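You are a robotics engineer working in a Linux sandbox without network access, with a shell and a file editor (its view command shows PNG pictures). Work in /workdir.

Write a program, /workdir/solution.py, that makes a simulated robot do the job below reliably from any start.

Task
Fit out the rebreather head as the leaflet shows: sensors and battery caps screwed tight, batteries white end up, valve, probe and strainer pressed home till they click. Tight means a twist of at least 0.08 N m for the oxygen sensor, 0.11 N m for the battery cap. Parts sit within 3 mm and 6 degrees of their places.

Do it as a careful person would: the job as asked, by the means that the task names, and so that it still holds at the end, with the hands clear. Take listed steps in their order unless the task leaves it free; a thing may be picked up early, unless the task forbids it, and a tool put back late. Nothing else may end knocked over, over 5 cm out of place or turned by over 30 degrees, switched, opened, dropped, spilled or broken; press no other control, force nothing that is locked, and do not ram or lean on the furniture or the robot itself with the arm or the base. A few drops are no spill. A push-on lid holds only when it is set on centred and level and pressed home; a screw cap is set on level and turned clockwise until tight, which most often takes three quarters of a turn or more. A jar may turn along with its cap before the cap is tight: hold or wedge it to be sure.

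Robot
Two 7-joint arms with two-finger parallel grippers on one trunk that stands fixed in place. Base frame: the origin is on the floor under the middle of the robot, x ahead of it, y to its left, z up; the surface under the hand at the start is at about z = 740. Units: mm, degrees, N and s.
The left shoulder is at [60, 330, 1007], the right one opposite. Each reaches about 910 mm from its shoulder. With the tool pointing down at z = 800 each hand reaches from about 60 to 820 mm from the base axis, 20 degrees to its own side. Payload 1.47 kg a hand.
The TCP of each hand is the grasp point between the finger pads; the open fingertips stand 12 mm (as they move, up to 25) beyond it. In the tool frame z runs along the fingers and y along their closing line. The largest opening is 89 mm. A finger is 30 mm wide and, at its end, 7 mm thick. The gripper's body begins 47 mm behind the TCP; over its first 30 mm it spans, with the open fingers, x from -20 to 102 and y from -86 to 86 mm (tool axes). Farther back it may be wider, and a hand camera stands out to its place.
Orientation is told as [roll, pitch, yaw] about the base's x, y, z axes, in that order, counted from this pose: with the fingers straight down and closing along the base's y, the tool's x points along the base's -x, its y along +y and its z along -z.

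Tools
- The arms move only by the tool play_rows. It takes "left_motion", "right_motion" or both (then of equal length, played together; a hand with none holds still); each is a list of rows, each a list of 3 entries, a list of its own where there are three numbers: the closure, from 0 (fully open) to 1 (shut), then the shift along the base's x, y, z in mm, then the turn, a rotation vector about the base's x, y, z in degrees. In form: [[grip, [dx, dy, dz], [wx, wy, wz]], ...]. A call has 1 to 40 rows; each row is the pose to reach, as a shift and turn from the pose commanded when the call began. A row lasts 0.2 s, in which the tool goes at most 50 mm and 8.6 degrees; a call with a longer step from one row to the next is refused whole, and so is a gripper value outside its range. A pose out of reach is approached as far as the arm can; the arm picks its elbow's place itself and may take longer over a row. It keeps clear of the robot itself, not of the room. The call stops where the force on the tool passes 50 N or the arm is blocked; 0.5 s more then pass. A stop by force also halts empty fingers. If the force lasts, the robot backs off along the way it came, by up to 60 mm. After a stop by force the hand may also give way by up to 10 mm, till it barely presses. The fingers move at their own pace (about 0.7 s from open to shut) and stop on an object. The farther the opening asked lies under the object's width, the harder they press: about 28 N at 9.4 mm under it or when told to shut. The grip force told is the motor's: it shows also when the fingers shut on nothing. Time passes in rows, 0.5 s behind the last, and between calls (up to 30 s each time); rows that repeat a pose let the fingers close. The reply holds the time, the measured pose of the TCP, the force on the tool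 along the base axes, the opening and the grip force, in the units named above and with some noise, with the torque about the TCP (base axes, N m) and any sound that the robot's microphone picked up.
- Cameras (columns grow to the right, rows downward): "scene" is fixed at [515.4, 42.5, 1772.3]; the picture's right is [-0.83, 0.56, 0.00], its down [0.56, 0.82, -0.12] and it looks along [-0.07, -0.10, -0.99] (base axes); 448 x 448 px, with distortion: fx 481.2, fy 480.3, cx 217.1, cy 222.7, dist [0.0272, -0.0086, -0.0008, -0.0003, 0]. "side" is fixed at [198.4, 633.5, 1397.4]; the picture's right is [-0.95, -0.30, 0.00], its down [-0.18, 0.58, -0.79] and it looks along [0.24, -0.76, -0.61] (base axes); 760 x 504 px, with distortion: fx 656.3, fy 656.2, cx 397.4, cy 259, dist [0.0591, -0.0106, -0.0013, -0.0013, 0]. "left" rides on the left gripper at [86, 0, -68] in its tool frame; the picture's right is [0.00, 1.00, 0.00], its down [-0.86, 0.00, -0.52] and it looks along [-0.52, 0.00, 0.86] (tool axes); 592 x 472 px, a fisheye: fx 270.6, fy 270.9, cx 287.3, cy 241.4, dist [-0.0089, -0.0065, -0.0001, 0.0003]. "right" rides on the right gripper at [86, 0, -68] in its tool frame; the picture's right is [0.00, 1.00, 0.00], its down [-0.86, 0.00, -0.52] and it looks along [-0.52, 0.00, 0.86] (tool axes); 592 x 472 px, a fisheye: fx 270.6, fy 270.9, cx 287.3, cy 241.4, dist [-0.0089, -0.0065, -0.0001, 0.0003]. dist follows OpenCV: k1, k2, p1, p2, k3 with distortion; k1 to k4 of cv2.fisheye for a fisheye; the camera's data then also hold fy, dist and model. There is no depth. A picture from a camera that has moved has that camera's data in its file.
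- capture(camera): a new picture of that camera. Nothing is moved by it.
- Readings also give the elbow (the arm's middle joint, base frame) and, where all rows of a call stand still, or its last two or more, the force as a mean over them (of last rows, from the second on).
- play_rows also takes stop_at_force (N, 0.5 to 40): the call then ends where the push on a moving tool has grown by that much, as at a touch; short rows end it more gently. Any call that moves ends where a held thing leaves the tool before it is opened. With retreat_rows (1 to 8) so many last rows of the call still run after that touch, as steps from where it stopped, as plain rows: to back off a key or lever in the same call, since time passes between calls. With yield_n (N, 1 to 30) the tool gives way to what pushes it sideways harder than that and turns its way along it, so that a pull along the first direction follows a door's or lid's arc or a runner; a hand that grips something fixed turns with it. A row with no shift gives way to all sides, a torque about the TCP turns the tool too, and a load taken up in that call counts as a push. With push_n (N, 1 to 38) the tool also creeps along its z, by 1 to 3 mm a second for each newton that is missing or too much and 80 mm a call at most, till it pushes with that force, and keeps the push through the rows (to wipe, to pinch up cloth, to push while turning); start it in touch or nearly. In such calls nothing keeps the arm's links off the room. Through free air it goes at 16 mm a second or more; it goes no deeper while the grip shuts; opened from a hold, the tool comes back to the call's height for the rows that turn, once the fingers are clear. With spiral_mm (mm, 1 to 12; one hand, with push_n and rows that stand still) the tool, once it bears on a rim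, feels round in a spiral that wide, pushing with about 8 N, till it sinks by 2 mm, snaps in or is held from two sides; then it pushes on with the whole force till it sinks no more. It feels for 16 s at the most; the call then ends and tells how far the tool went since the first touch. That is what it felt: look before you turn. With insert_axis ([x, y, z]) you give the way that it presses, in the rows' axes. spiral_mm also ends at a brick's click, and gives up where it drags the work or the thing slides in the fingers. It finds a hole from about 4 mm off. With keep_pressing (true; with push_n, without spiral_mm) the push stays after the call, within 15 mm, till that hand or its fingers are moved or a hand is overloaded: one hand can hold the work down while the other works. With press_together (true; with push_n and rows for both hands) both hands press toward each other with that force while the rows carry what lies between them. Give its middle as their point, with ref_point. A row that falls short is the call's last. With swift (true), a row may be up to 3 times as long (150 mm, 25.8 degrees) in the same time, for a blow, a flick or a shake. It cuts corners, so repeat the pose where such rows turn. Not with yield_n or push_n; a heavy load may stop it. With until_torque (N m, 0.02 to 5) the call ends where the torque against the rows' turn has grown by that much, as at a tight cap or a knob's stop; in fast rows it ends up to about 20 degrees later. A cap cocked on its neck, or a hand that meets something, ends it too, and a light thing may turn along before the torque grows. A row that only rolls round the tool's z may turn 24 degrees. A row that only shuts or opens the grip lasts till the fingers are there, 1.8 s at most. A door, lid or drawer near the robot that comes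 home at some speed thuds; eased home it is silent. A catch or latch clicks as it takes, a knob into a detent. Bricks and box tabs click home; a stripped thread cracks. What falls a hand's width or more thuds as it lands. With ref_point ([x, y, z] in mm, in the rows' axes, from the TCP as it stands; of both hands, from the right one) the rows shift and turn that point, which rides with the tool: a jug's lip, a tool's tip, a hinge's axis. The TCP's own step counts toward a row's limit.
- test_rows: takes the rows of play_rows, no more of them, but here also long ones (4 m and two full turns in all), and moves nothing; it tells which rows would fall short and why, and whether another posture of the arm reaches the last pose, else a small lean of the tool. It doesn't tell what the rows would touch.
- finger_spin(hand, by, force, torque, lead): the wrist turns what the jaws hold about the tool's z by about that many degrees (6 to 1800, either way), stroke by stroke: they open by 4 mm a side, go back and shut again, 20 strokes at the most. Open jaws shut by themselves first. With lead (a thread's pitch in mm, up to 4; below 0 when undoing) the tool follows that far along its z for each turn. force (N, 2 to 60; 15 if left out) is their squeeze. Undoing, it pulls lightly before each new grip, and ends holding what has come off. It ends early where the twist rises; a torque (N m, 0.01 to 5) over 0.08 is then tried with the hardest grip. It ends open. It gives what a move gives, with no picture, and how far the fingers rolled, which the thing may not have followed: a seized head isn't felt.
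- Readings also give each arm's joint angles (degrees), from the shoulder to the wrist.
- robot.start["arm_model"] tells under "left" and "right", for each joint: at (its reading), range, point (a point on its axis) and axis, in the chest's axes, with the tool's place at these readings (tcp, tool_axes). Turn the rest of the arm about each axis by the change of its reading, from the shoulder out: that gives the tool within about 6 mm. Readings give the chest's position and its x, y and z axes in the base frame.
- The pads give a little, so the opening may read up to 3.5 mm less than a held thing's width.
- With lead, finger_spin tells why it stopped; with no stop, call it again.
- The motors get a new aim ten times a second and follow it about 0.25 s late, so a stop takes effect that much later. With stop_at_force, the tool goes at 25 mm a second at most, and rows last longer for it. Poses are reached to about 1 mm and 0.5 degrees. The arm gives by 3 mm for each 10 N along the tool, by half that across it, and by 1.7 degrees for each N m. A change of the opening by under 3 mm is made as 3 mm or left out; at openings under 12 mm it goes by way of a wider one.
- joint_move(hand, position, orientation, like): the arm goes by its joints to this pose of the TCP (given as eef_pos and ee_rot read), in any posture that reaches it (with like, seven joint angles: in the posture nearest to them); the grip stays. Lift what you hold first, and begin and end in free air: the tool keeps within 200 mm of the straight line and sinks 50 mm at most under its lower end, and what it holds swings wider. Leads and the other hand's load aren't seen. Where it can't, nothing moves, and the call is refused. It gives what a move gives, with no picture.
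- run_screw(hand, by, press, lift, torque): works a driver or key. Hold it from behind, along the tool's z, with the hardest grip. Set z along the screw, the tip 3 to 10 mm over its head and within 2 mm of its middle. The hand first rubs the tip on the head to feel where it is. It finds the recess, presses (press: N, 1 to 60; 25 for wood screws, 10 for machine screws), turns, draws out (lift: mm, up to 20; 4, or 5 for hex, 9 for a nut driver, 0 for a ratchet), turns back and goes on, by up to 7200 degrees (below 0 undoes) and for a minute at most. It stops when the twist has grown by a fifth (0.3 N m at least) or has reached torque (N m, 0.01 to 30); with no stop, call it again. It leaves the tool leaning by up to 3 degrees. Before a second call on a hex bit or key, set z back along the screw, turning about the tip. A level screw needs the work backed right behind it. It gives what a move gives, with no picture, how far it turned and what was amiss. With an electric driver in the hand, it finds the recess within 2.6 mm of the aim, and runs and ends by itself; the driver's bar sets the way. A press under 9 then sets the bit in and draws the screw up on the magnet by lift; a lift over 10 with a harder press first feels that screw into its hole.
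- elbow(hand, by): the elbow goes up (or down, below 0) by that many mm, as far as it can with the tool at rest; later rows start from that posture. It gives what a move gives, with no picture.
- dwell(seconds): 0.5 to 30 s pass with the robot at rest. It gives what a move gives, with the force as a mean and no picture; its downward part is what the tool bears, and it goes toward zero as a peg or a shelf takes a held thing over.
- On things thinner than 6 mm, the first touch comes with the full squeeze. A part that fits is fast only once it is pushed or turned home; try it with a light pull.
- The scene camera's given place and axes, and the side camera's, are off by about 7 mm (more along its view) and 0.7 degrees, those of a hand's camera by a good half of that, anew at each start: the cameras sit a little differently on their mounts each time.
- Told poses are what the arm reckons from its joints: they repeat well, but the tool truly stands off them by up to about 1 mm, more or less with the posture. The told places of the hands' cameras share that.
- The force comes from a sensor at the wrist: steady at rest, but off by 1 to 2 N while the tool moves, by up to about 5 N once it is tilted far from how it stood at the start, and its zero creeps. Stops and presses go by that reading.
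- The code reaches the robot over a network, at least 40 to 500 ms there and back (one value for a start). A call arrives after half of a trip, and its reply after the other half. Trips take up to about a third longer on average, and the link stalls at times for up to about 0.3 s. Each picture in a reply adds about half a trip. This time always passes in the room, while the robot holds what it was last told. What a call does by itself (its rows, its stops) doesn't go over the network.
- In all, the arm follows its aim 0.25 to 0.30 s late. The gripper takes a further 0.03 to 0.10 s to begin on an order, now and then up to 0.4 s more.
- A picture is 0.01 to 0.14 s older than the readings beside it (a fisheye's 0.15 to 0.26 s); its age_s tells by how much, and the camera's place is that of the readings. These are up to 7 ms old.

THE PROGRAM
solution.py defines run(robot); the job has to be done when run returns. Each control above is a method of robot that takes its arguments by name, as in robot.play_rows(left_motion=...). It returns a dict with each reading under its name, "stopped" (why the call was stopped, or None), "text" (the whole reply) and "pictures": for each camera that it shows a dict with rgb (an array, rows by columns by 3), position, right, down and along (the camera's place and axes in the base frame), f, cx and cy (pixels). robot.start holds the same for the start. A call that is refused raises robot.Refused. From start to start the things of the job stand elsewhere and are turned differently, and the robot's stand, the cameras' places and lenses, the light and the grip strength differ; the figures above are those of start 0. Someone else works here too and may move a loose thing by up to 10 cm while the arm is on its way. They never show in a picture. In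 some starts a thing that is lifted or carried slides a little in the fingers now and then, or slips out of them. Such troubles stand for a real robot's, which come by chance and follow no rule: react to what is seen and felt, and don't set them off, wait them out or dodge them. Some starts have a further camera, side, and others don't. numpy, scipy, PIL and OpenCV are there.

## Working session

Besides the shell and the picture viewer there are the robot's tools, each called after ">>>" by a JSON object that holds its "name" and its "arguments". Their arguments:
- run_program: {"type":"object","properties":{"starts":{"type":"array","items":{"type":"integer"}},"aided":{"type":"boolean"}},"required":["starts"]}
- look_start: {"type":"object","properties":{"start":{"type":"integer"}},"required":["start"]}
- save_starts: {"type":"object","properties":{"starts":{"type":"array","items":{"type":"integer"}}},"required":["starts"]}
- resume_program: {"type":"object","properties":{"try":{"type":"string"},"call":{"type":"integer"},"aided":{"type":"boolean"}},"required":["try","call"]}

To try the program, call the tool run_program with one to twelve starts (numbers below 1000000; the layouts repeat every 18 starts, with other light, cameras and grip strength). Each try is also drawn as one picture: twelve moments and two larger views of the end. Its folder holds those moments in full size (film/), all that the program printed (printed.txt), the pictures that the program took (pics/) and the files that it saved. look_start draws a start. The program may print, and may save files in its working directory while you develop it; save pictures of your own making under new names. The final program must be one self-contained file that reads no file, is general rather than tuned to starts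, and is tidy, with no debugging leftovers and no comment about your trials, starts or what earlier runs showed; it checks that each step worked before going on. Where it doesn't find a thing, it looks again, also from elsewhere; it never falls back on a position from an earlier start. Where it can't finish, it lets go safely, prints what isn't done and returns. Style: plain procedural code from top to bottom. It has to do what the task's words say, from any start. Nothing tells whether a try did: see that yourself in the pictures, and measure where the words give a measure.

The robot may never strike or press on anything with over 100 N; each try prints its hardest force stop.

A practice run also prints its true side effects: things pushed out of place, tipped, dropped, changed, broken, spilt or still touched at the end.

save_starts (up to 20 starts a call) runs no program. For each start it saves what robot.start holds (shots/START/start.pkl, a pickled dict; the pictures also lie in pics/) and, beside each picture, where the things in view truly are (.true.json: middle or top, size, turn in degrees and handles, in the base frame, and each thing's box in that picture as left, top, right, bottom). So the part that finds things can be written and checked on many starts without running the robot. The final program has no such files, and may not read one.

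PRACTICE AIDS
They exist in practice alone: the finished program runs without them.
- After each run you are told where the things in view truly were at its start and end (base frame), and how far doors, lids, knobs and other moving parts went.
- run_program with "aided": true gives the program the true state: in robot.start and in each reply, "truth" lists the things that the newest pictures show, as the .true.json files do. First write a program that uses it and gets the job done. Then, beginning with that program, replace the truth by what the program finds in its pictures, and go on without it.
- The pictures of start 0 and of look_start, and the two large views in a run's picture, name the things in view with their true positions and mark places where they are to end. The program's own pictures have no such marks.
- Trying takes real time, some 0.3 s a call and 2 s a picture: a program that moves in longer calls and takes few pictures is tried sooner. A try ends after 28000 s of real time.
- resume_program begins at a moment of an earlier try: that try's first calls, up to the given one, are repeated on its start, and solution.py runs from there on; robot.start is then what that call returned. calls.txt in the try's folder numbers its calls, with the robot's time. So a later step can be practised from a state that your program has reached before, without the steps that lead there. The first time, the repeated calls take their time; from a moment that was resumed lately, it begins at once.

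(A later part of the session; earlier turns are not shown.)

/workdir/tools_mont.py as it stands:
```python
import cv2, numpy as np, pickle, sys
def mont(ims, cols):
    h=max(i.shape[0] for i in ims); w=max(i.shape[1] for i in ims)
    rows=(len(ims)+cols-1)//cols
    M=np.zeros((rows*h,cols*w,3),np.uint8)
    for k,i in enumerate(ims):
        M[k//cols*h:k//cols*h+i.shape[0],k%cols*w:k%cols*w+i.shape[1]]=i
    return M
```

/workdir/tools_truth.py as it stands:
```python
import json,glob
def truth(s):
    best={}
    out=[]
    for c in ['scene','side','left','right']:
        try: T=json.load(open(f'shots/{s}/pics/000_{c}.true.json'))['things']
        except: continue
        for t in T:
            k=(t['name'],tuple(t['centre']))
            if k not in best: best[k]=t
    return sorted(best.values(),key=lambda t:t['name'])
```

```bash
cd /workdir; ls runs/003_start0 runs/003_start0/*/ | head -80; head -24 runs/003_start0/printed.txt | cut -c1-600; cat runs/003_start0/calls.txt | head -8; python3 -c "
from tools_mont import *
import glob
fs=sorted(glob.glob('runs/003_start0/pics/*.png'))
print(fs)
"
```

```text
runs/003_start0:
calls.txt
film
film.png
pics
pics.pkl
printed.txt
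solution.py

runs/003_start0/film/:
00_0s.png
01_5s.png
02_5s.png
03_11s.png
04_17s.png
05_17s.png
06_24s.png
07_24s.png
08_30s.png
09_36s.png
10_36s.png
11_36s.png

runs/003_start0/pics/:
000_left.json
000_left.png
000_right.json
000_right.png
000_scene.json
000_scene.png
000_side.json
000_side.png
004_right.json
004_right.png
006_right.json
006_right.png
008_right.json
008_right.png
011_right.json
011_right.png
013_right.json
013_right.png
015_right.json
015_right.png
017_right.json
017_right.png
020_right.json
020_right.png
022_right.json
022_right.png
024_right.json
024_right.png
027_right.json
027_right.png
029_right.json
029_right.png
031_right.json
031_right.png
033_right.json
033_right.png
038_left.json
038_left.png
040_left.json
040_left.png
/workdir/runs/003_start0 ['.link', 'solution.py', 'printed.txt', 'pics'] ['Refused', '_answer', '_n', 'start']
left [ 400  350 1050] [399.4, 350.0, 1049.8] [0.0, 0.2, 0.0] None [] 2.0 2.92
time: 2.0
left_eef_pos: [399.4, 350.0, 1049.8]
left_ee_rot: [0.0, 0.2, 0.0]
left_contact_force: [0.1, -0.6, 0.1]
left_ft_torque: [0.08, 0.01, 0.01]
left_gripper_width: 88.7
left_finger_force: 0.0
left_joint angles: [50.0, -37.8, -39.4, 127.8, -23.0, 83.9, -160.4]
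left_elbow: [-9.0, 464.9, 1263.1]
right_eef_pos: [423.1, -188.5, 1073.0]
right_ee_rot: [0.0, -0.1, 0.0]
right_contact_force: [0.0, -0.3, -0.1]
right_ft_torque: [0.05, -0.01, 0.0]
right_gripper_width: 88.7
right_finger_force: 0.0
right_joint angles: [82.0, -28.6, -47.3, 116.4, -20.8, 84.3, -139.4]
right_elbow: [82.8, -443.1, 1280.8]
left joints allow a turn about the tool's z of: [70.0, -360.0]
chest position: [-0.2, -0.2, 1007.2]
chest axes: [[1.0, 0.0, 0.0], [0.0, 1.0, 0.0], [0.0, 0.0, 1.0]]
right [ 789.   30. 1007.] [773.4, 19.2, 1008.8] [0.0, -28.8, -0.1] None [] 5.5 6.21
cap 1.89 ['stopped', 'text', 'taken', 'pictures']
1 2.0 s play_rows
2 5.5 s play_rows
3 5.5 s capture
4 7.0 s play_rows
5 7.1 s capture
6 9.1 s play_rows
7 9.2 s capture
8 11.1 s play_rows
['runs/003_start0/pics/000_left.png', 'runs/003_start0/pics/000_right.png', 'runs/003_start0/pics/000_scene.png', 'runs/003_start0/pics/000_side.png', 'runs/003_start0/pics/004_right.png', 'runs/003_start0/pics/006_right.png', 'runs/003_start0/pics/008_right.png', 'runs/003_start0/pics/011_right.png', 'runs/003_start0/pics/013_right.png', 'runs/003_start0/pics/015_right.png', 'runs/003_start0/pics/017_right.png', 'runs/003_start0/pics/020_right.png', 'runs/003_start0/pics/022_right.png', 'runs/003_start0/pics/024_right.png', 'runs/003_start0/pics/027_right.png', 'runs/003_start0/pics/029_right.png', 'runs/003_start0/pics/031_right.png', 'runs/003_start0/pics/033_right.png', 'runs/003_start0/pics/038_left.png', 'runs/003_start0/pics/040_left.png']
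```

```bash
cd /workdir; cat > tools_cam.py <<'E'
import cv2, numpy as np, json, pickle
def project(p,X):
    X=np.asarray(X,float)
    d=X-p['position']
    x=d@p['right']; y=d@p['down']; z=d@p['along']
    k=p['dist']
    if p['model']=='fisheye':
        r=np.hypot(x,y)+1e-9; t=np.arctan2(r,z); t2=t*t
        td=t*(1+t2*(k[0]+t2*(k[1]+t2*(k[2]+t2*k[3]))))
        u=x/r*td; v=y/r*td
    else:
        x=x/z;y=y/z;r2=x*x+y*y; q=1+r2*(k[0]+r2*(k[1]+r2*k[4]))
        u=x*q+2*k[2]*x*y+k[3]*(r2+2*x*x); v=y*q+k[2]*(r2+2*y*y)+2*k[3]*x*y
    return np.stack([p['f']*u+p['cx'],p['fy']*v+p['cy']],-1)
def warp(p,o,ex,ey,w,h):
    g=np.array(o)+np.arange(w)[None,:,None]*np.array(ex)+np.arange(h)[:,None,None]*np.array(ey)
    uv=project(p,g).astype(np.float32)
    return cv2.remap(p['rgb'],uv[...,0],uv[...,1],cv2.INTER_CUBIC)
def load(png):
    p=json.load(open(png[:-4]+'.json'))
    p={k:(np.array(v) if isinstance(v,list) else v) for k,v in p.items()}
    p['rgb']=cv2.imread(png)[:,:,::-1].copy()
    return p
E
python3 -c "
from tools_mont import *
from tools_cam import *
P=pickle.load(open('runs/003_start0/pics.pkl','rb'))
ims=[]
for p in P[:8]:
    a=p['along']; n=np.array([.81,0,-.59])
    c=p['position']+165*n
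    ex=np.array([0,-1,0])/4; ey=np.array([-.59,0,-.81])/4
    ims.append(warp(p,c-ex*340-ey*330,ex,ey,680,640)[:,:,::-1])
cv2.imwrite('v/l1.png',mont(ims[:4],2))
cv2.imwrite('v/l2.png',mont(ims[4:][::-1],2))
"
```

```text
(no output)
```

View /workdir/v/l1.png

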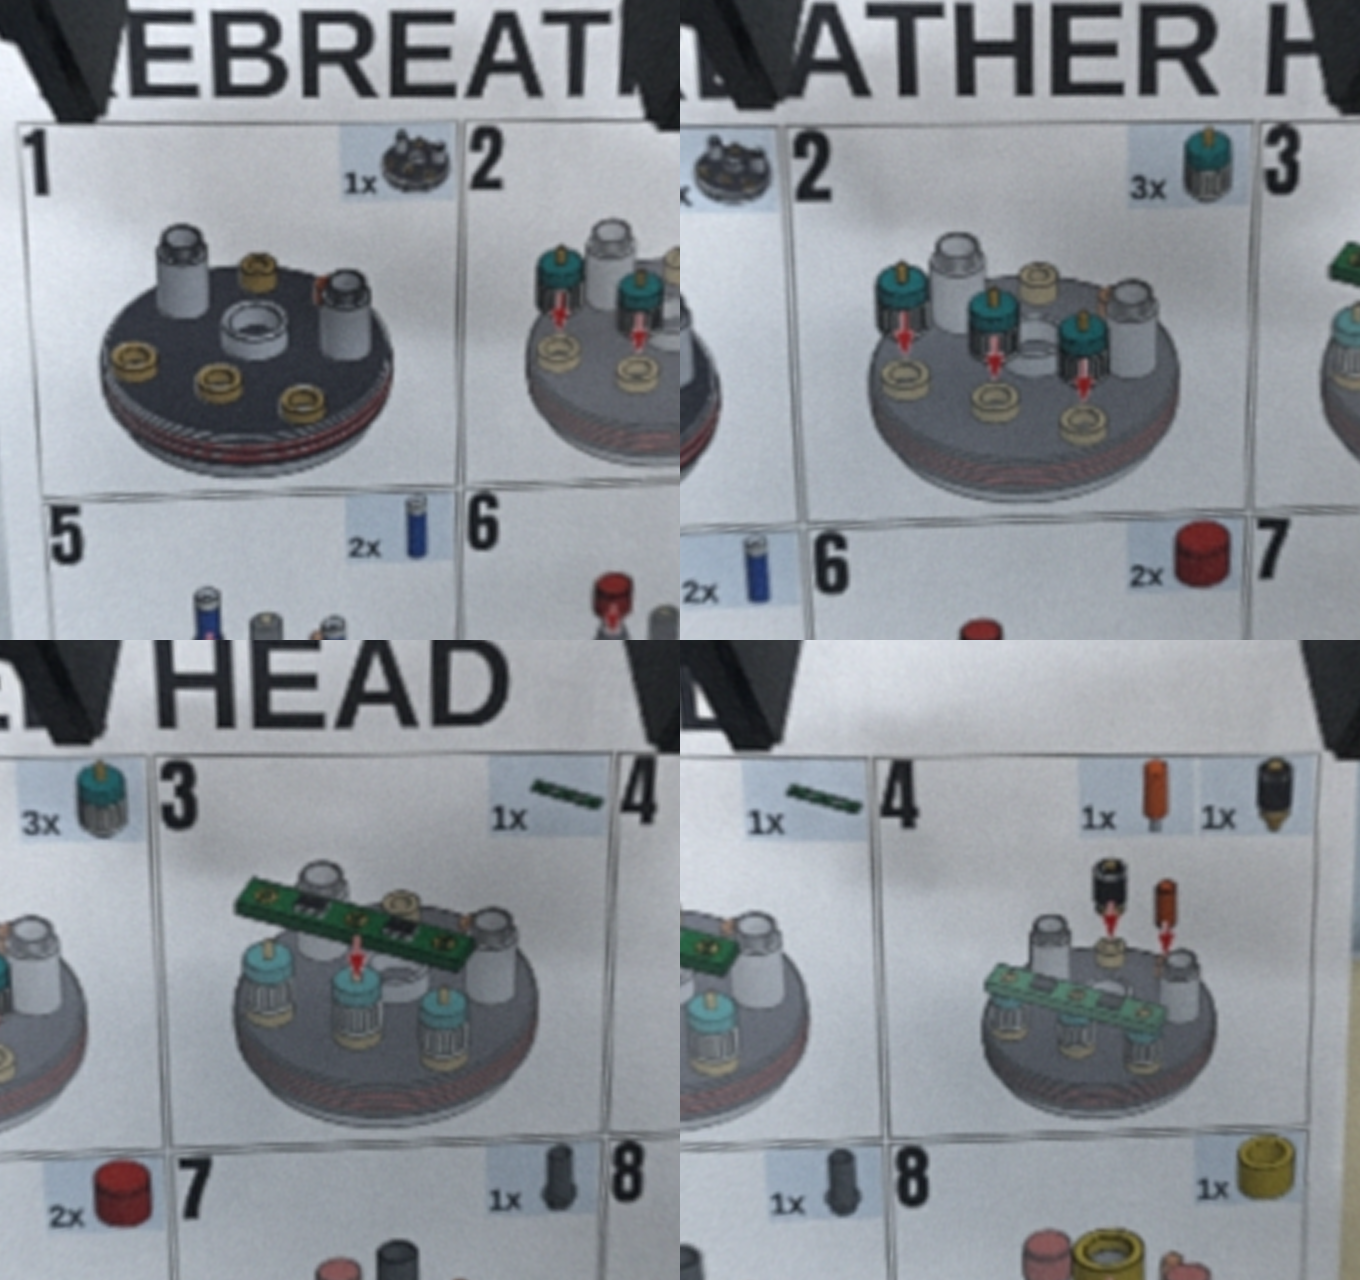

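View /workdir/v/l2.png

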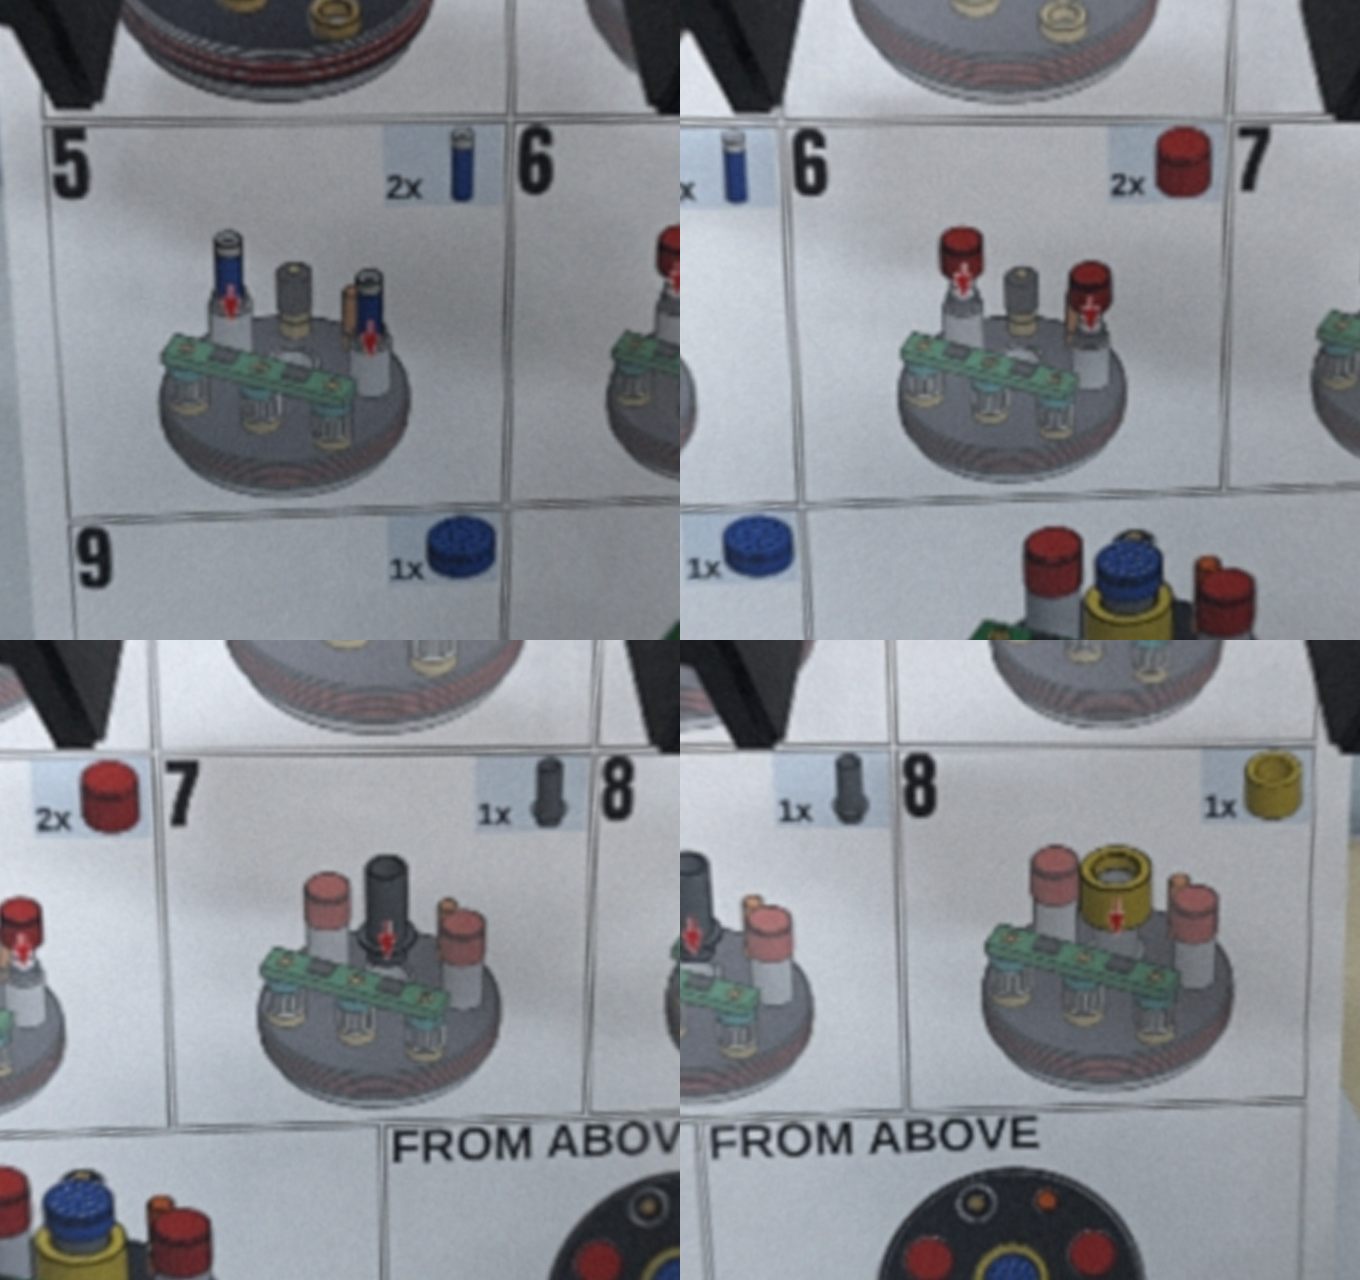

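```bash
cd /workdir; python3 -c "
from tools_mont import *
from tools_cam import *
P=pickle.load(open('runs/003_start0/pics.pkl','rb'))
ims=[p['rgb'][:,:,::-1] for p in P[8:]]
cv2.imwrite('v/l1.png',cv2.resize(mont([ims[i] for i in (0,2,4,6)],2),None,fx=1.4,fy=1.4,interpolation=cv2.INTER_CUBIC))
"
```

```text
(no output)
```

View /workdir/v/l1.png

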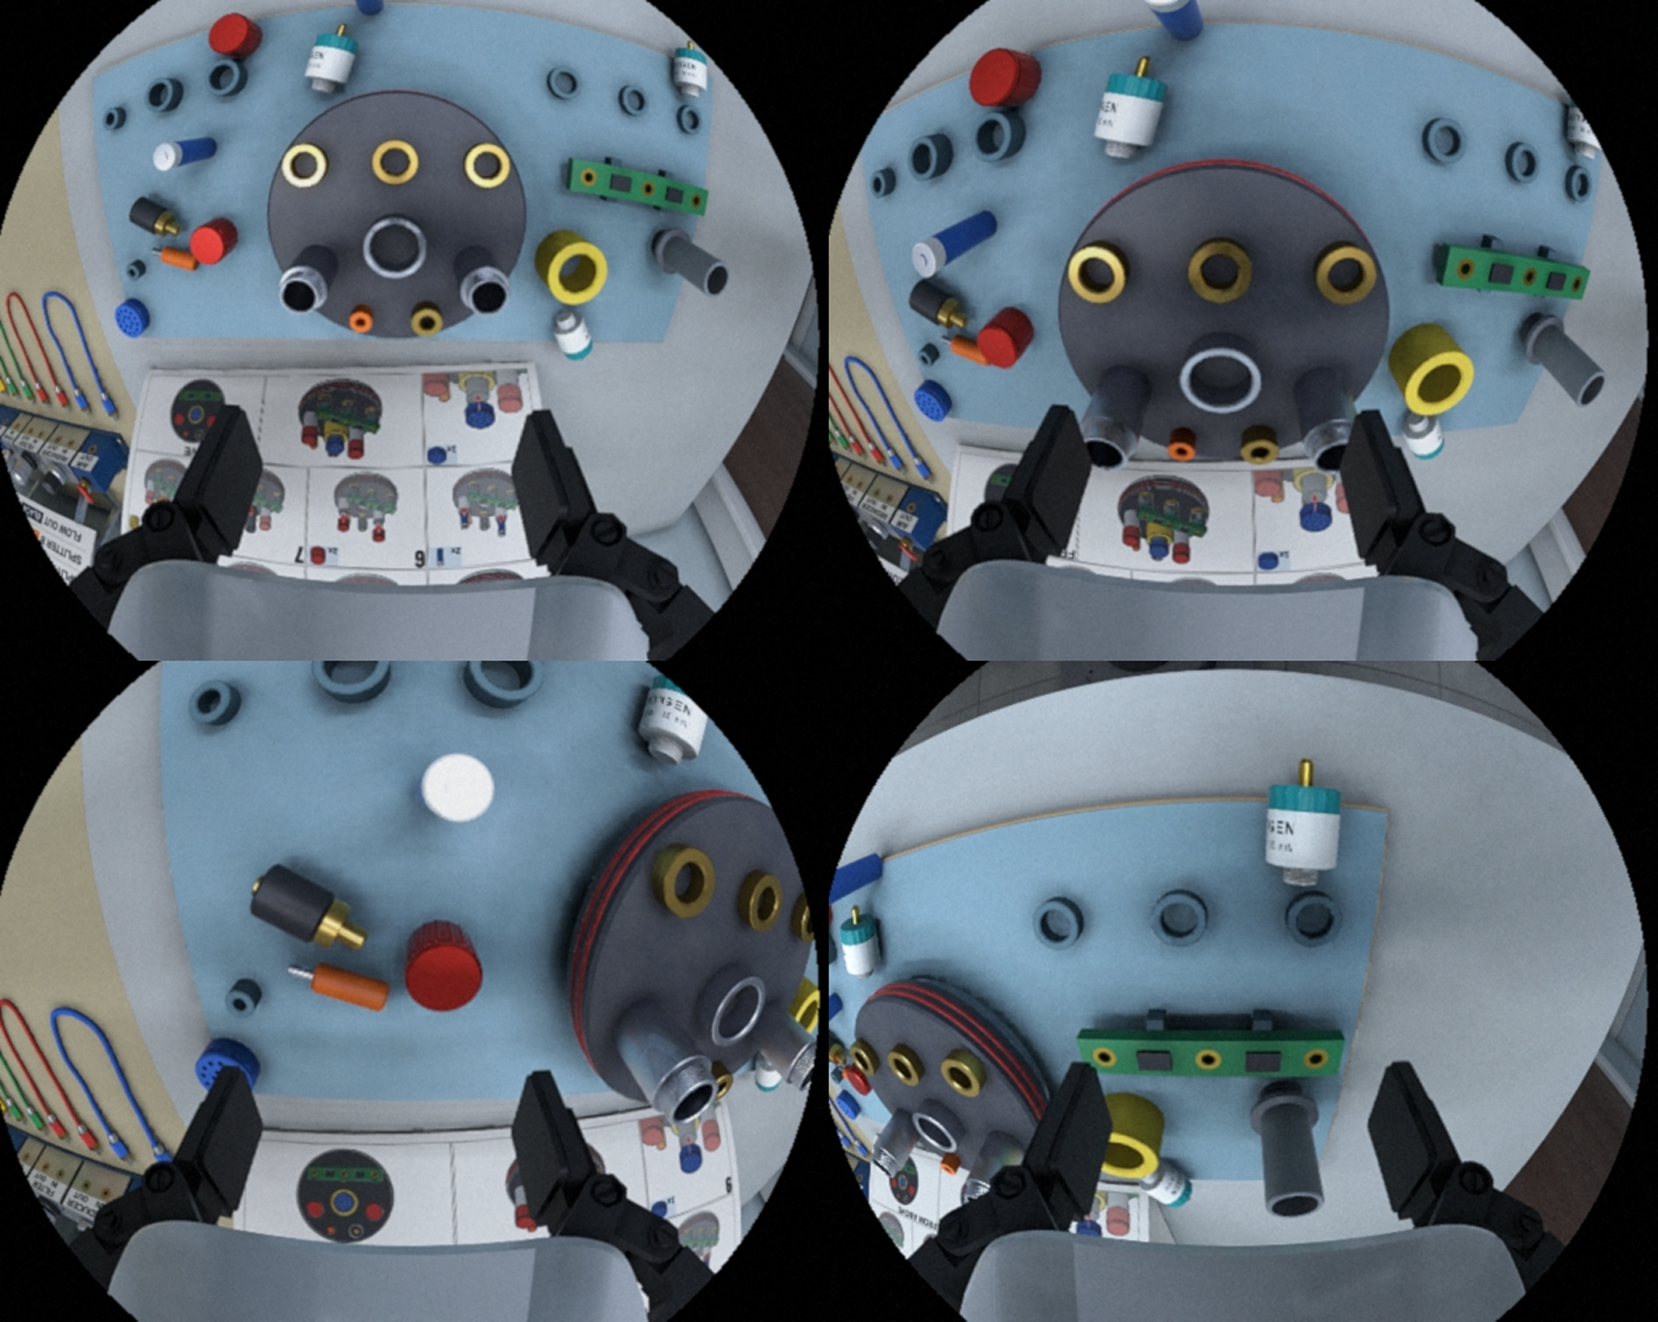

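View /workdir/runs/003_start0/film.png

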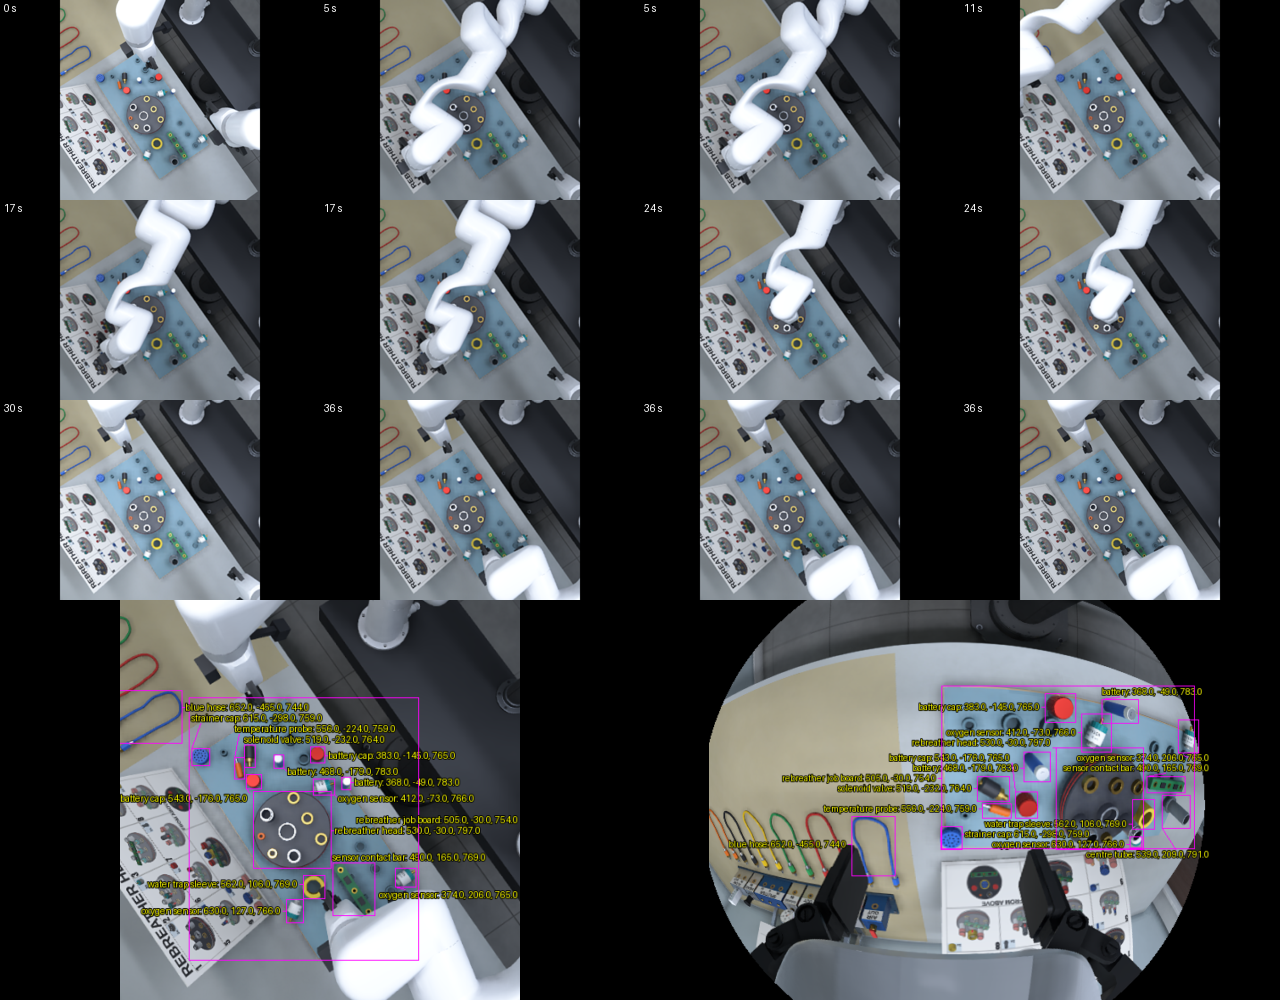

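```bash
cd /workdir
cat > dev.py <<'E'
import numpy as np, pickle, time, os
from scipy.spatial.transform import Rotation as Rot
R0=np.diag([-1.,1.,-1.])
def Rof(rpy): return Rot.from_euler('xyz',rpy,degrees=True).as_matrix()@R0
def rpyof(R): return Rot.from_matrix(R@R0).as_euler('xyz',degrees=True)
def rv(v): return Rot.from_rotvec(np.array(v,float),degrees=True).as_matrix()
def unit(v): v=np.array(v,float); return v/np.linalg.norm(v)
def frame(z,x):
    z=unit(z); x=np.array(x,float); x=unit(x-z*(x@z)); return np.column_stack([x,np.cross(z,x),z])
S={}
def init(robot):
    S['robot']=robot; S['r']=robot.start; S['pics']=[]; S['g']={'left':0,'right':0}
def pose(h): r=S['r']; return np.array(r[h+'_eef_pos']),Rof(r[h+'_ee_rot'])
def show(h,tag=''):
    r=S['r']; print(tag,h,r['time'],r[h+'_eef_pos'],r[h+'_ee_rot'],'F',r[h+'_contact_force'],'T',r[h+'_ft_torque'],'w',r[h+'_gripper_width'],r[h+'_finger_force'],'J',r[h+'_joint angles'],r['stopped'],extra(r),flush=True)
def extra(r):
    return [l for l in r['text'].split('\n') if not l.startswith(('left_','right_','time','chest','left joints','right joints'))]
def move(h,p,R=None,g=None,v=40,hold=0,w=None,tag='',**kw):
    p0,Ra=pose(h)
    if R is None: R=Ra
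    if g is None: g=S['g'][h]
    S['g'][h]=g
    d=np.array(p)-p0
    if w is None: w=Rot.from_matrix(R@Ra.T).as_rotvec(degrees=True)
    w=np.array(w,float)
    n=int(max(np.linalg.norm(d)/v,np.linalg.norm(w)/8.4))+1
    rows=[[g,list(d*(i+1)/n),list(w*(i+1)/n)] for i in range(n)]
    rows+=rows[-1:]*hold
    t=time.time()
    S['r']=r=S['robot'].play_rows(**{h+'_motion':rows},**kw)
    show(h,tag+' %.1fs'%(time.time()-t))
    return r
def grip(h,g):
    S['g'][h]=g
    S['r']=S['robot'].play_rows(**{h+'_motion':[[g,[0,0,0],[0,0,0]]]}); show(h,'grip %.2f'%g)
def jmove(h,p,R,like=None):
    t=time.time()
    try:
        kw={} if like is None else {'like':list(like)}
        S['r']=S['robot'].joint_move(hand=h,position=list(map(float,p)),orientation=list(rpyof(R)),**kw); show(h,'jm %.1fs'%(time.time()-t))
    except S['robot'].Refused as e: print('refused',e)
def cap(c,**kw):
    p=S['robot'].capture(camera=c); q=p['pictures'][c]; q['state']={k:v for k,v in S['r'].items() if k not in('pictures','text','arm_model','truth')}; q['cam']=c; q['truth']=p.get('truth'); q.update(kw)
    S['pics'].append(q); return q
def save(): pickle.dump(S['pics'],open('pics.pkl','wb'))
CAM=np.array([86.,0,-68])
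def campose(c,along,down):
    a=unit(along); d=np.array(down,float); d=unit(d-a*(d@a))
    z=.856*a-.517*d; x=-.517*a-.856*d
    R=frame(z,x); return np.array(c)-R@CAM,R
E
cat > solution.py <<'E'
import sys; sys.path.insert(0,'/workdir')
from dev import *
def run(robot):
    init(robot)
    print('T0',time.time())
    move('right',[480,-60,980],Rof([0,0,0]))
    # left camera looks along -y at the right gripper, camera on top
    p,R=campose([480,190,1030],[0,-1,0],[0,0,1]); print(p,rpyof(R))
    p,R=campose([480,170,1030],[0,-1,0],[0,0,-1]); print(p,rpyof(R))
    move('left',[450,260,1080],Rof([0,0,0]))
    move('left',[450,260,1080],w=[0,0,90])
    p,R=campose([480,170,1030],[0,-1,0],[0,0,1]);
    move('left',p+[0,60,-40],R)
    move('right',[480,-100,920],Rof([0,0,0]))
    cap('left')
    move('right',[480,-100,920],Rof([0,0,-90]))
    for g in (0,.3,.5,.67,.83,1):
        grip('right',g); cap('left'); cap('right')
    move('right',[480,-100,920],Rof([0,0,-180]),g=.67); cap('left')
    move('left',[450,260,1000],Rof([0,0,90]))
    # handover posture
    a=np.array([0,np.sin(np.radians(55)),np.cos(np.radians(55))]); z1=np.array([0,a[2],-a[1]])
    H=np.array([480,-20,930.])
    R1=frame(z1,-a); R2=frame(-a,[1,0,0])
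    move('right',H-15*a-15*z1,R1,g=.67)
    move('left',H+80*a,R2,g=.5); cap('left'); cap('right')
    move('left',H+27*a,R2,g=.5,stop_at_force=8); cap('left'); cap('right'); cap('side')
    move('left',H+90*a,R2,g=.5)
    jmove('left',[450,260,1000],Rof([0,0,0]))
    jmove('right',[450,-260,1000],Rof([0,0,0]))
    print(robot.test_rows(right_motion=[[0,[300,250,-150],[0,0,0]]])['text'])
    print(robot.test_rows(right_motion=[[0,[200,250,-150],[0,0,0]]]))
    save()
    print('T1',time.time())
E
(for i in $(seq 1 40); do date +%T; ps -eo pid,pcpu,rss,cmd --sort=-pcpu | head -5 | cut -c1-150; sleep 5; done > ps.log 2>&1 &) 
```

```text
(no output)
```

>>> {"name": "run_program", "arguments": {"starts": [0,1]}}

```text
start 0: the program ran to its end; ended at 47 s after 41 calls; force stops 0; side effects: none; picture: runs/004_start0/film.png
truly, at the start (base frame, mm): sensor contact bar middle [490.0, 165.0, 769.0], turned -90.0 degrees; battery middle [468.0, -179.0, 783.0], turned 85.0 degrees; battery middle [368.0, -49.0, 783.0], turned 29.0 degrees; centre tube middle [539.0, 209.0, 791.0], turned -173.0 degrees; water trap sleeve middle [562.0, 106.0, 769.0], turned 156.0 degrees; oxygen sensor middle [412.0, -73.0, 766.0], turned 74.0 degrees; oxygen sensor middle [630.0, 127.0, 766.0], turned 125.0 degrees; oxygen sensor middle [374.0, 206.0, 765.0], turned 92.0 degrees; battery cap middle [543.0, -176.0, 765.0], turned -81.0 degrees; battery cap middle [383.0, -145.0, 765.0], turned -54.0 degrees; solenoid valve middle [519.0, -232.0, 764.0], turned -31.0 degrees; temperature probe middle [556.0, -224.0, 759.0], turned -19.0 degrees; strainer cap middle [615.0, -298.0, 759.0], turned 79.0 degrees; rebreather head middle [530.0, -30.0, 797.0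], turned -90.0 degrees; rebreather job board middle [505.0, -30.0, 754.0], turned -90.0 degrees; rebreather head leaflet middle [776.0, -103.0, 873.0], turned -87.0 degrees
truly, at the end (base frame, mm): sensor contact bar middle [490.0, 165.0, 769.0], turned -90.0 degrees; battery middle [468.0, -179.0, 783.0], turned 85.0 degrees; battery middle [368.0, -49.0, 783.0], turned 29.0 degrees; centre tube middle [539.0, 209.0, 791.0], turned -173.0 degrees; water trap sleeve middle [562.0, 106.0, 769.0], turned 156.0 degrees; oxygen sensor middle [412.0, -73.0, 766.0], turned 74.0 degrees; oxygen sensor middle [630.0, 127.0, 766.0], turned 125.0 degrees; oxygen sensor middle [374.0, 206.0, 765.0], turned 92.0 degrees; battery cap middle [543.0, -176.0, 765.0], turned -81.0 degrees; battery cap middle [383.0, -145.0, 765.0], turned -54.0 degrees; solenoid valve middle [519.0, -232.0, 764.0], turned -31.0 degrees; temperature probe middle [556.0, -224.0, 759.0], turned -19.0 degrees; strainer cap middle [615.0, -298.0, 759.0], turned 79.0 degrees; rebreather head middle [530.0, -30.0, 797.0], turned -90.0 degrees; rebreather job board middle [505.0, -30.0, 754.0], turned -90.0 degrees; blue hose middle [652.0, -455.0, 744.0]
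e []
grip 0.67 right 20.7 [479.6, -99.5, 919.4] [0.1, 0.1, -89.8] F [0.2, -0.3, 0.2] T [0.05, 0.03, 0.0] w 28.7 0.1 J [101.7, 18.5, -78.0, 119.0, 21.3, 58.7, -77.2] None []
grip 0.83 right 21.8 [479.6, -99.5, 919.4] [0.1, 0.1, -89.8] F [0.2, -0.1, 0.2] T [0.03, 0.03, 0.0] w 14.8 0.1 J [101.7, 18.5, -78.0, 119.0, 21.3, 58.7, -77.2] None []
grip 1.00 right 23.0 [479.6, -99.5, 919.4] [0.1, 0.1, -89.8] F [0.2, -0.1, 0.1] T [0.02, 0.03, 0.0] w 0.0 22.6 J [101.7, 18.5, -78.0, 119.0, 21.3, 58.7, -77.2] None []
 4.5s right 26.1 [480.1, -99.4, 919.7] [0.0, 0.2, 179.8] F [-0.2, -0.1, 0.3] T [0.02, -0.01, -0.01] w 28.7 0.1 J [105.5, 39.0, -89.6, 116.9, 42.4, 69.0, -1.7] None []
 7.2s left 31.2 [449.6, 259.3, 999.0] [0.1, 0.0, 89.9] F [-0.1, -0.2, -0.2] T [0.03, -0.01, 0.0] w 88.7 0.0 J [42.0, -17.5, -28.4, 127.2, -8.8, 68.6, -72.2] None []
 4.0s right 34.2 [480.0, -41.2, 934.3] [-0.1, -35.2, 90.1] F [-0.3, -0.1, -0.2] T [0.04, -0.05, -0.01] w 28.7 0.0 J [103.6, 36.8, -93.1, 123.8, 77.1, 75.5, 67.2] None []
 4.5s left 37.4 [480.2, 45.3, 975.2] [55.0, -0.3, -180.0] F [-1.3, -2.0, 0.2] T [0.22, -0.07, 0.18] w 44.7 0.0 J [43.5, 0.0, -27.3, 128.8, 68.8, 57.6, -27.2] None []
 3.9s left 40.2 [479.7, 2.1, 945.3] [55.0, -0.1, 180.0] F [-1.6, -3.0, 0.1] T [0.29, -0.09, 0.2] w 44.7 0.1 J [45.7, 5.9, -23.9, 127.2, 76.3, 53.8, -30.6] None []
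 1.8s left 41.7 [479.8, 54.0, 982.0] [54.8, 0.5, 179.9] F [-1.5, -2.6, 0.4] T [0.3, -0.09, 0.19] w 44.7 0.0 J [42.0, -1.5, -26.8, 129.3, 67.2, 57.8, -27.0] None []
jm 5.1s left 44.7 [450.3, 259.4, 999.8] [0.0, 0.0, 0.0] F [0.0, -0.1, 0.0] T [0.01, 0.01, 0.0] w 44.7 0.1 J [83.5, -35.9, -59.6, 125.4, -31.2, 76.9, -142.8] None []
jm 4.5s right 47.0 [450.1, -260.2, 999.9] [-0.1, 0.0, 0.1] F [0.3, -0.1, 0.0] T [0.02, 0.02, -0.01] w 28.7 0.1 J [96.8, 62.9, -117.9, 122.4, 52.2, 96.1, 145.3] None []
right hand would fall short: row 1 (row 1: joint 7 at its end (1 is at the shoulder); short by 103.0 mm and 0.0 degrees; no clear posture reaches the last pose from here; it does with the tool turned by [21.0, -21.0, 0.0] degrees about the base axes)
{'stopped': None, 'text': 'right hand would fall short: row 1 (row 1: joint 7 at its end (1 is at the shoulder); short by 33.0 mm and 0.0 degrees; another posture of the arm reaches the last pose)', 'right hand would fall short': 'row 1 (row 1: joint 7 at its end (1 is at the shoulder); short by 33.0 mm and 0.0 degrees; another posture of the arm reaches the last pose)', 'pictures': {}}
T1 1798314778.4992917

start 1: the program ran to its end; ended at 50 s after 41 calls; force stops 0; side effects: none; picture: runs/004_start1/film.png
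truly, at the start (base frame, mm): sensor contact bar middle [540.0, 215.0, 769.0], turned -90.0 degrees; battery middle [660.0, -139.0, 783.0], turned -142.0 degrees; battery middle [465.0, -304.0, 749.0], turned -1.0 degrees; centre tube middle [673.0, 375.0, 758.0], turned -178.0 degrees; water trap sleeve middle [620.0, 175.0, 769.0], turned 90.0 degrees; oxygen sensor middle [418.0, 261.0, 765.0], turned -94.0 degrees; oxygen sensor middle [424.0, 173.0, 766.0], turned 2.0 degrees; oxygen sensor middle [417.0, 52.0, 765.0], turned -78.0 degrees; battery cap middle [421.0, -124.0, 765.0], turned -145.0 degrees; battery cap middle [569.0, -209.0, 765.0], turned -73.0 degrees; solenoid valve middle [597.0, -114.0, 763.0], turned 18.0 degrees; temperature probe middle [675.0, -228.0, 758.0], turned -62.0 degrees; strainer cap middle [407.0, -268.0, 754.0], turned 126.0 degrees; rebreather head middle [580.0, 20.0, 797.0], turned -90.0 degrees; rebreather job board middle [555.0, 20.0, 754.0], turned -90.0 degrees
truly, at the end (base frame, mm): sensor contact bar middle [540.0, 215.0, 769.0], turned -90.0 degrees; battery middle [660.0, -139.0, 783.0], turned -142.0 degrees; battery middle [465.0, -304.0, 749.0], turned -1.0 degrees; centre tube middle [673.0, 375.0, 758.0], turned -178.0 degrees; water trap sleeve middle [620.0, 175.0, 769.0], turned 90.0 degrees; oxygen sensor middle [418.0, 261.0, 765.0], turned -94.0 degrees; oxygen sensor middle [424.0, 173.0, 766.0], turned 2.0 degrees; oxygen sensor middle [417.0, 52.0, 765.0], turned -78.0 degrees; battery cap middle [421.0, -124.0, 765.0], turned -145.0 degrees; battery cap middle [569.0, -209.0, 765.0], turned -73.0 degrees; solenoid valve middle [597.0, -114.0, 763.0], turned 18.0 degrees; temperature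 probe middle [675.0, -228.0, 758.0], turned -62.0 degrees; strainer cap middle [407.0, -268.0, 754.0], turned 126.0 degrees; rebreather head middle [580.0, 20.0, 797.0], turned -90.0 degrees; rebreather job board middle [555.0, 20.0, 754.0], turned -90.0 degrees; blue hose middle [702.0, -405.0, 744.0]
3.2] None []
grip 0.67 right 20.3 [479.8, -100.1, 919.1] [-0.1, -0.1, -89.5] F [0.0, 0.2, 0.0] T [-0.02, 0.01, 0.01] w 28.8 0.1 J [46.9, 5.0, -18.6, 119.5, 1.9, 55.9, -63.2] None []
grip 0.83 right 21.9 [479.9, -100.1, 919.1] [-0.1, -0.1, -89.5] F [0.0, 0.1, 0.1] T [-0.01, 0.01, 0.01] w 14.7 0.1 J [46.9, 5.0, -18.6, 119.5, 1.9, 55.9, -63.2] None []
grip 1.00 right 23.4 [479.8, -100.1, 919.1] [-0.1, -0.1, -89.5] F [-0.1, 0.1, 0.0] T [-0.01, -0.01, 0.0] w 0.0 22.7 J [46.9, 5.0, -18.6, 119.5, 1.9, 55.9, -63.2] None []
 4.6s right 26.8 [479.8, -99.7, 920.0] [0.1, 0.2, 179.7] F [0.2, 0.1, -0.1] T [0.0, 0.03, 0.0] w 28.8 0.0 J [48.4, 4.8, -20.0, 119.7, 1.8, 55.6, 27.7] None []
 7.4s left 32.1 [450.1, 259.1, 999.9] [0.0, 0.1, 90.1] F [0.0, -0.5, 0.0] T [0.08, 0.0, 0.01] w 88.8 0.0 J [51.3, -19.3, -36.5, 127.0, -12.0, 69.1, -69.2] None []
 4.1s right 35.2 [479.9, -40.9, 933.6] [0.3, -35.1, 89.4] F [0.1, 0.2, -0.1] T [-0.01, 0.0, -0.02] w 28.8 0.0 J [50.4, 2.5, -26.4, 126.8, 48.4, 46.2, 81.6] None []
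 4.7s left 38.5 [480.1, 45.8, 975.9] [54.9, 0.2, 180.0] F [0.1, -0.6, -0.5] T [0.0, 0.01, -0.03] w 44.4 0.0 J [53.2, -0.4, -37.0, 129.0, 68.7, 57.2, -27.5] None []
 4.3s left 41.7 [479.9, 2.1, 945.9] [55.0, 0.2, 180.0] F [0.3, -0.3, -0.3] T [-0.02, 0.01, -0.05] w 44.4 0.2 J [55.0, 6.3, -33.5, 127.2, 77.0, 54.6, -31.0] None []
 2.0s left 43.6 [479.4, 53.4, 981.3] [55.0, -0.4, -180.0] F [0.2, -0.4, -0.1] T [0.01, 0.01, -0.06] w 44.4 0.1 J [51.5, -1.4, -36.2, 129.1, 67.2, 58.2, -26.4] None []
jm 5.9s left 46.8 [449.7, 260.5, 999.8] [0.1, 0.1, 0.1] F [-0.2, -0.4, -0.1] T [0.07, -0.03, -0.01] w 44.4 0.0 J [79.0, -32.1, -57.2, 125.8, -27.6, 75.0, -145.9] None []
jm 5.6s right 50.0 [450.1, -260.2, 999.6] [0.0, 0.0, -0.2] F [0.0, 0.2, 0.1] T [-0.03, 0.01, 0.0] w 28.8 0.1 J [-64.3, -37.2, 60.1, 125.3, 32.4, 77.6, 162.3] None []
right hand would fall short: row 1 (row 1: joint 7 at its end (1 is at the shoulder); short by 103.0 mm and 0.0 degrees; no clear posture reaches the last pose from here; it does with the tool turned by [21.0, -21.0, 0.0] degrees about the base axes)
{'stopped': None, 'text': 'right hand would fall short: row 1 (row 1: joint 7 at its end (1 is at the shoulder); short by 33.0 mm and 0.0 degrees; another posture of the arm reaches the last pose)', 'right hand would fall short': 'row 1 (row 1: joint 7 at its end (1 is at the shoulder); short by 33.0 mm and 0.0 degrees; another posture of the arm reaches the last pose)', 'pictures': {}}
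T1 1798314785.649794
```

```bash
cd /workdir; grep -h "^T[01]" runs/004_start*/printed.txt; head -12 runs/004_start0/printed.txt | cut -c1-260; sed -n 20,32p ps.log; python3 -c "
from tools_mont import *
P=pickle.load(open('runs/004_start0/pics.pkl','rb'))
print([p['cam'] for p in P])
ims=[p['rgb'][:472,:592,::-1] for p in P]
cv2.imwrite('v/l1.png',mont([ims[i] for i in (0,1,7,11,13,8,16,17)]+[P[18]['rgb'][:472,100:692,::-1]],3))
"
```

```text
T0 1798314676.923294
T1 1798314778.4992917
T0 1798314676.6132026
T1 1798314785.649794
T0 1798314676.923294
 3.6s right 2.5 [479.8, -60.5, 979.7] [-0.1, -0.1, 0.0] F [0.2, -0.2, 0.1] T [0.04, 0.03, 0.0] w 88.7 0.0 J [89.2, 9.6, -59.9, 108.6, 8.9, 66.7, -154.0] None []
[ 480.           87.33128335 1068.45951926] [  0.         -58.86920085 -90.        ]
[480.          67.33128335 991.54048074] [180.          58.86920085 -90.        ]
 1.9s left 3.8 [450.2, 259.8, 1080.0] [0.0, 0.2, 0.0] F [-0.3, 0.1, -0.4] T [-0.02, -0.04, 0.0] w 88.7 0.1 J [56.0, -20.9, -37.6, 114.3, -12.6, 82.8, -158.2] None []
 3.6s left 6.6 [449.7, 260.2, 1079.7] [0.1, -0.1, 90.0] F [0.1, 0.0, 0.5] T [0.01, 0.01, 0.01] w 88.7 0.0 J [39.5, -17.8, -24.6, 114.8, -7.4, 81.7, -73.0] None []
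 7.9s left 11.6 [480.2, 127.4, 1029.3] [-0.5, -58.7, -89.7] F [-1.6, -3.0, 0.0] T [0.26, -0.11, 0.24] w 88.7 0.1 J [36.8, -7.2, -33.6, 128.3, 60.4, 69.7, 64.2] None []
 1.7s right 12.6 [479.7, -100.3, 920.6] [0.0, 0.0, 0.0] F [-0.1, 0.5, 0.4] T [-0.06, 0.0, -0.01] w 88.7 0.1 J [89.3, 9.6, -62.9, 119.4, 10.2, 56.6, -159.0] None []
 5.2s right 16.2 [479.7, -99.6, 919.4] [0.1, 0.1, -89.9] F [0.2, -0.2, 0.1] T [0.04, 0.04, 0.0] w 88.7 0.0 J [101.8, 18.5, -78.0, 119.0, 21.3, 58.7, -77.2] None []
grip 0.00 right 17.0 [479.6, -99.5, 919.4] [0.1, 0.1, -89.8] F [0.2, -0.1, 0.2] T [0.01, 0.03, 0.0] w 88.7 0.1 J [101.7, 18.5, -78.0, 119.0, 21.3, 58.7, -77.2] None []
grip 0.30 right 18.3 [479.6, -99.5, 919.4] [0.1, 0.1, -89.8] F [0.2, -0.2, 0.0] T [0.03, 0.04, 0.0] w 62.1 0.0 J [101.7, 18.5, -78.0, 119.0, 21.3, 58.7, -77.2] None []
grip 0.50 right 19.5 [479.6, -99.5, 919.4] [0.1, 0.1, -89.8] F [0.2, -0.2, 0.1] T [0.03, 0.03, 0.0] w 44.1 0.2 J [101.7, 18.5, -78.0, 119.0, 21.3, 58.7, -77.2] None []
  PID %CPU   RSS CMD
    1  0.4 10804 /process_api --firecracker-init --addr 0.0.0.0:2024 --max-ws-buffer-size 32768 --block-local-connections --log-vsock-port 5002 --cont
  378  0.0     0 [kworker/1:2-cgroup_pidlist_destroy]
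   35  0.0     0 [kworker/u8:1-ext4-rsv-conversion]
19:50:53
  PID %CPU   RSS CMD
    1  0.4 10804 /process_api --firecracker-init --addr 0.0.0.0:2024 --max-ws-buffer-size 32768 --block-local-connections --log-vsock-port 5002 --cont
 1122  0.0  2376 bash /dev/fd/3
  378  0.0     0 [kworker/1:2-cgroup_pidlist_destroy]
19:50:58
  PID %CPU   RSS CMD
['left', 'left', 'right', 'left', 'right', 'left', 'right', 'left', 'right', 'left', 'right', 'left', 'right', 'left', 'left', 'right', 'left', 'right', 'side']
```

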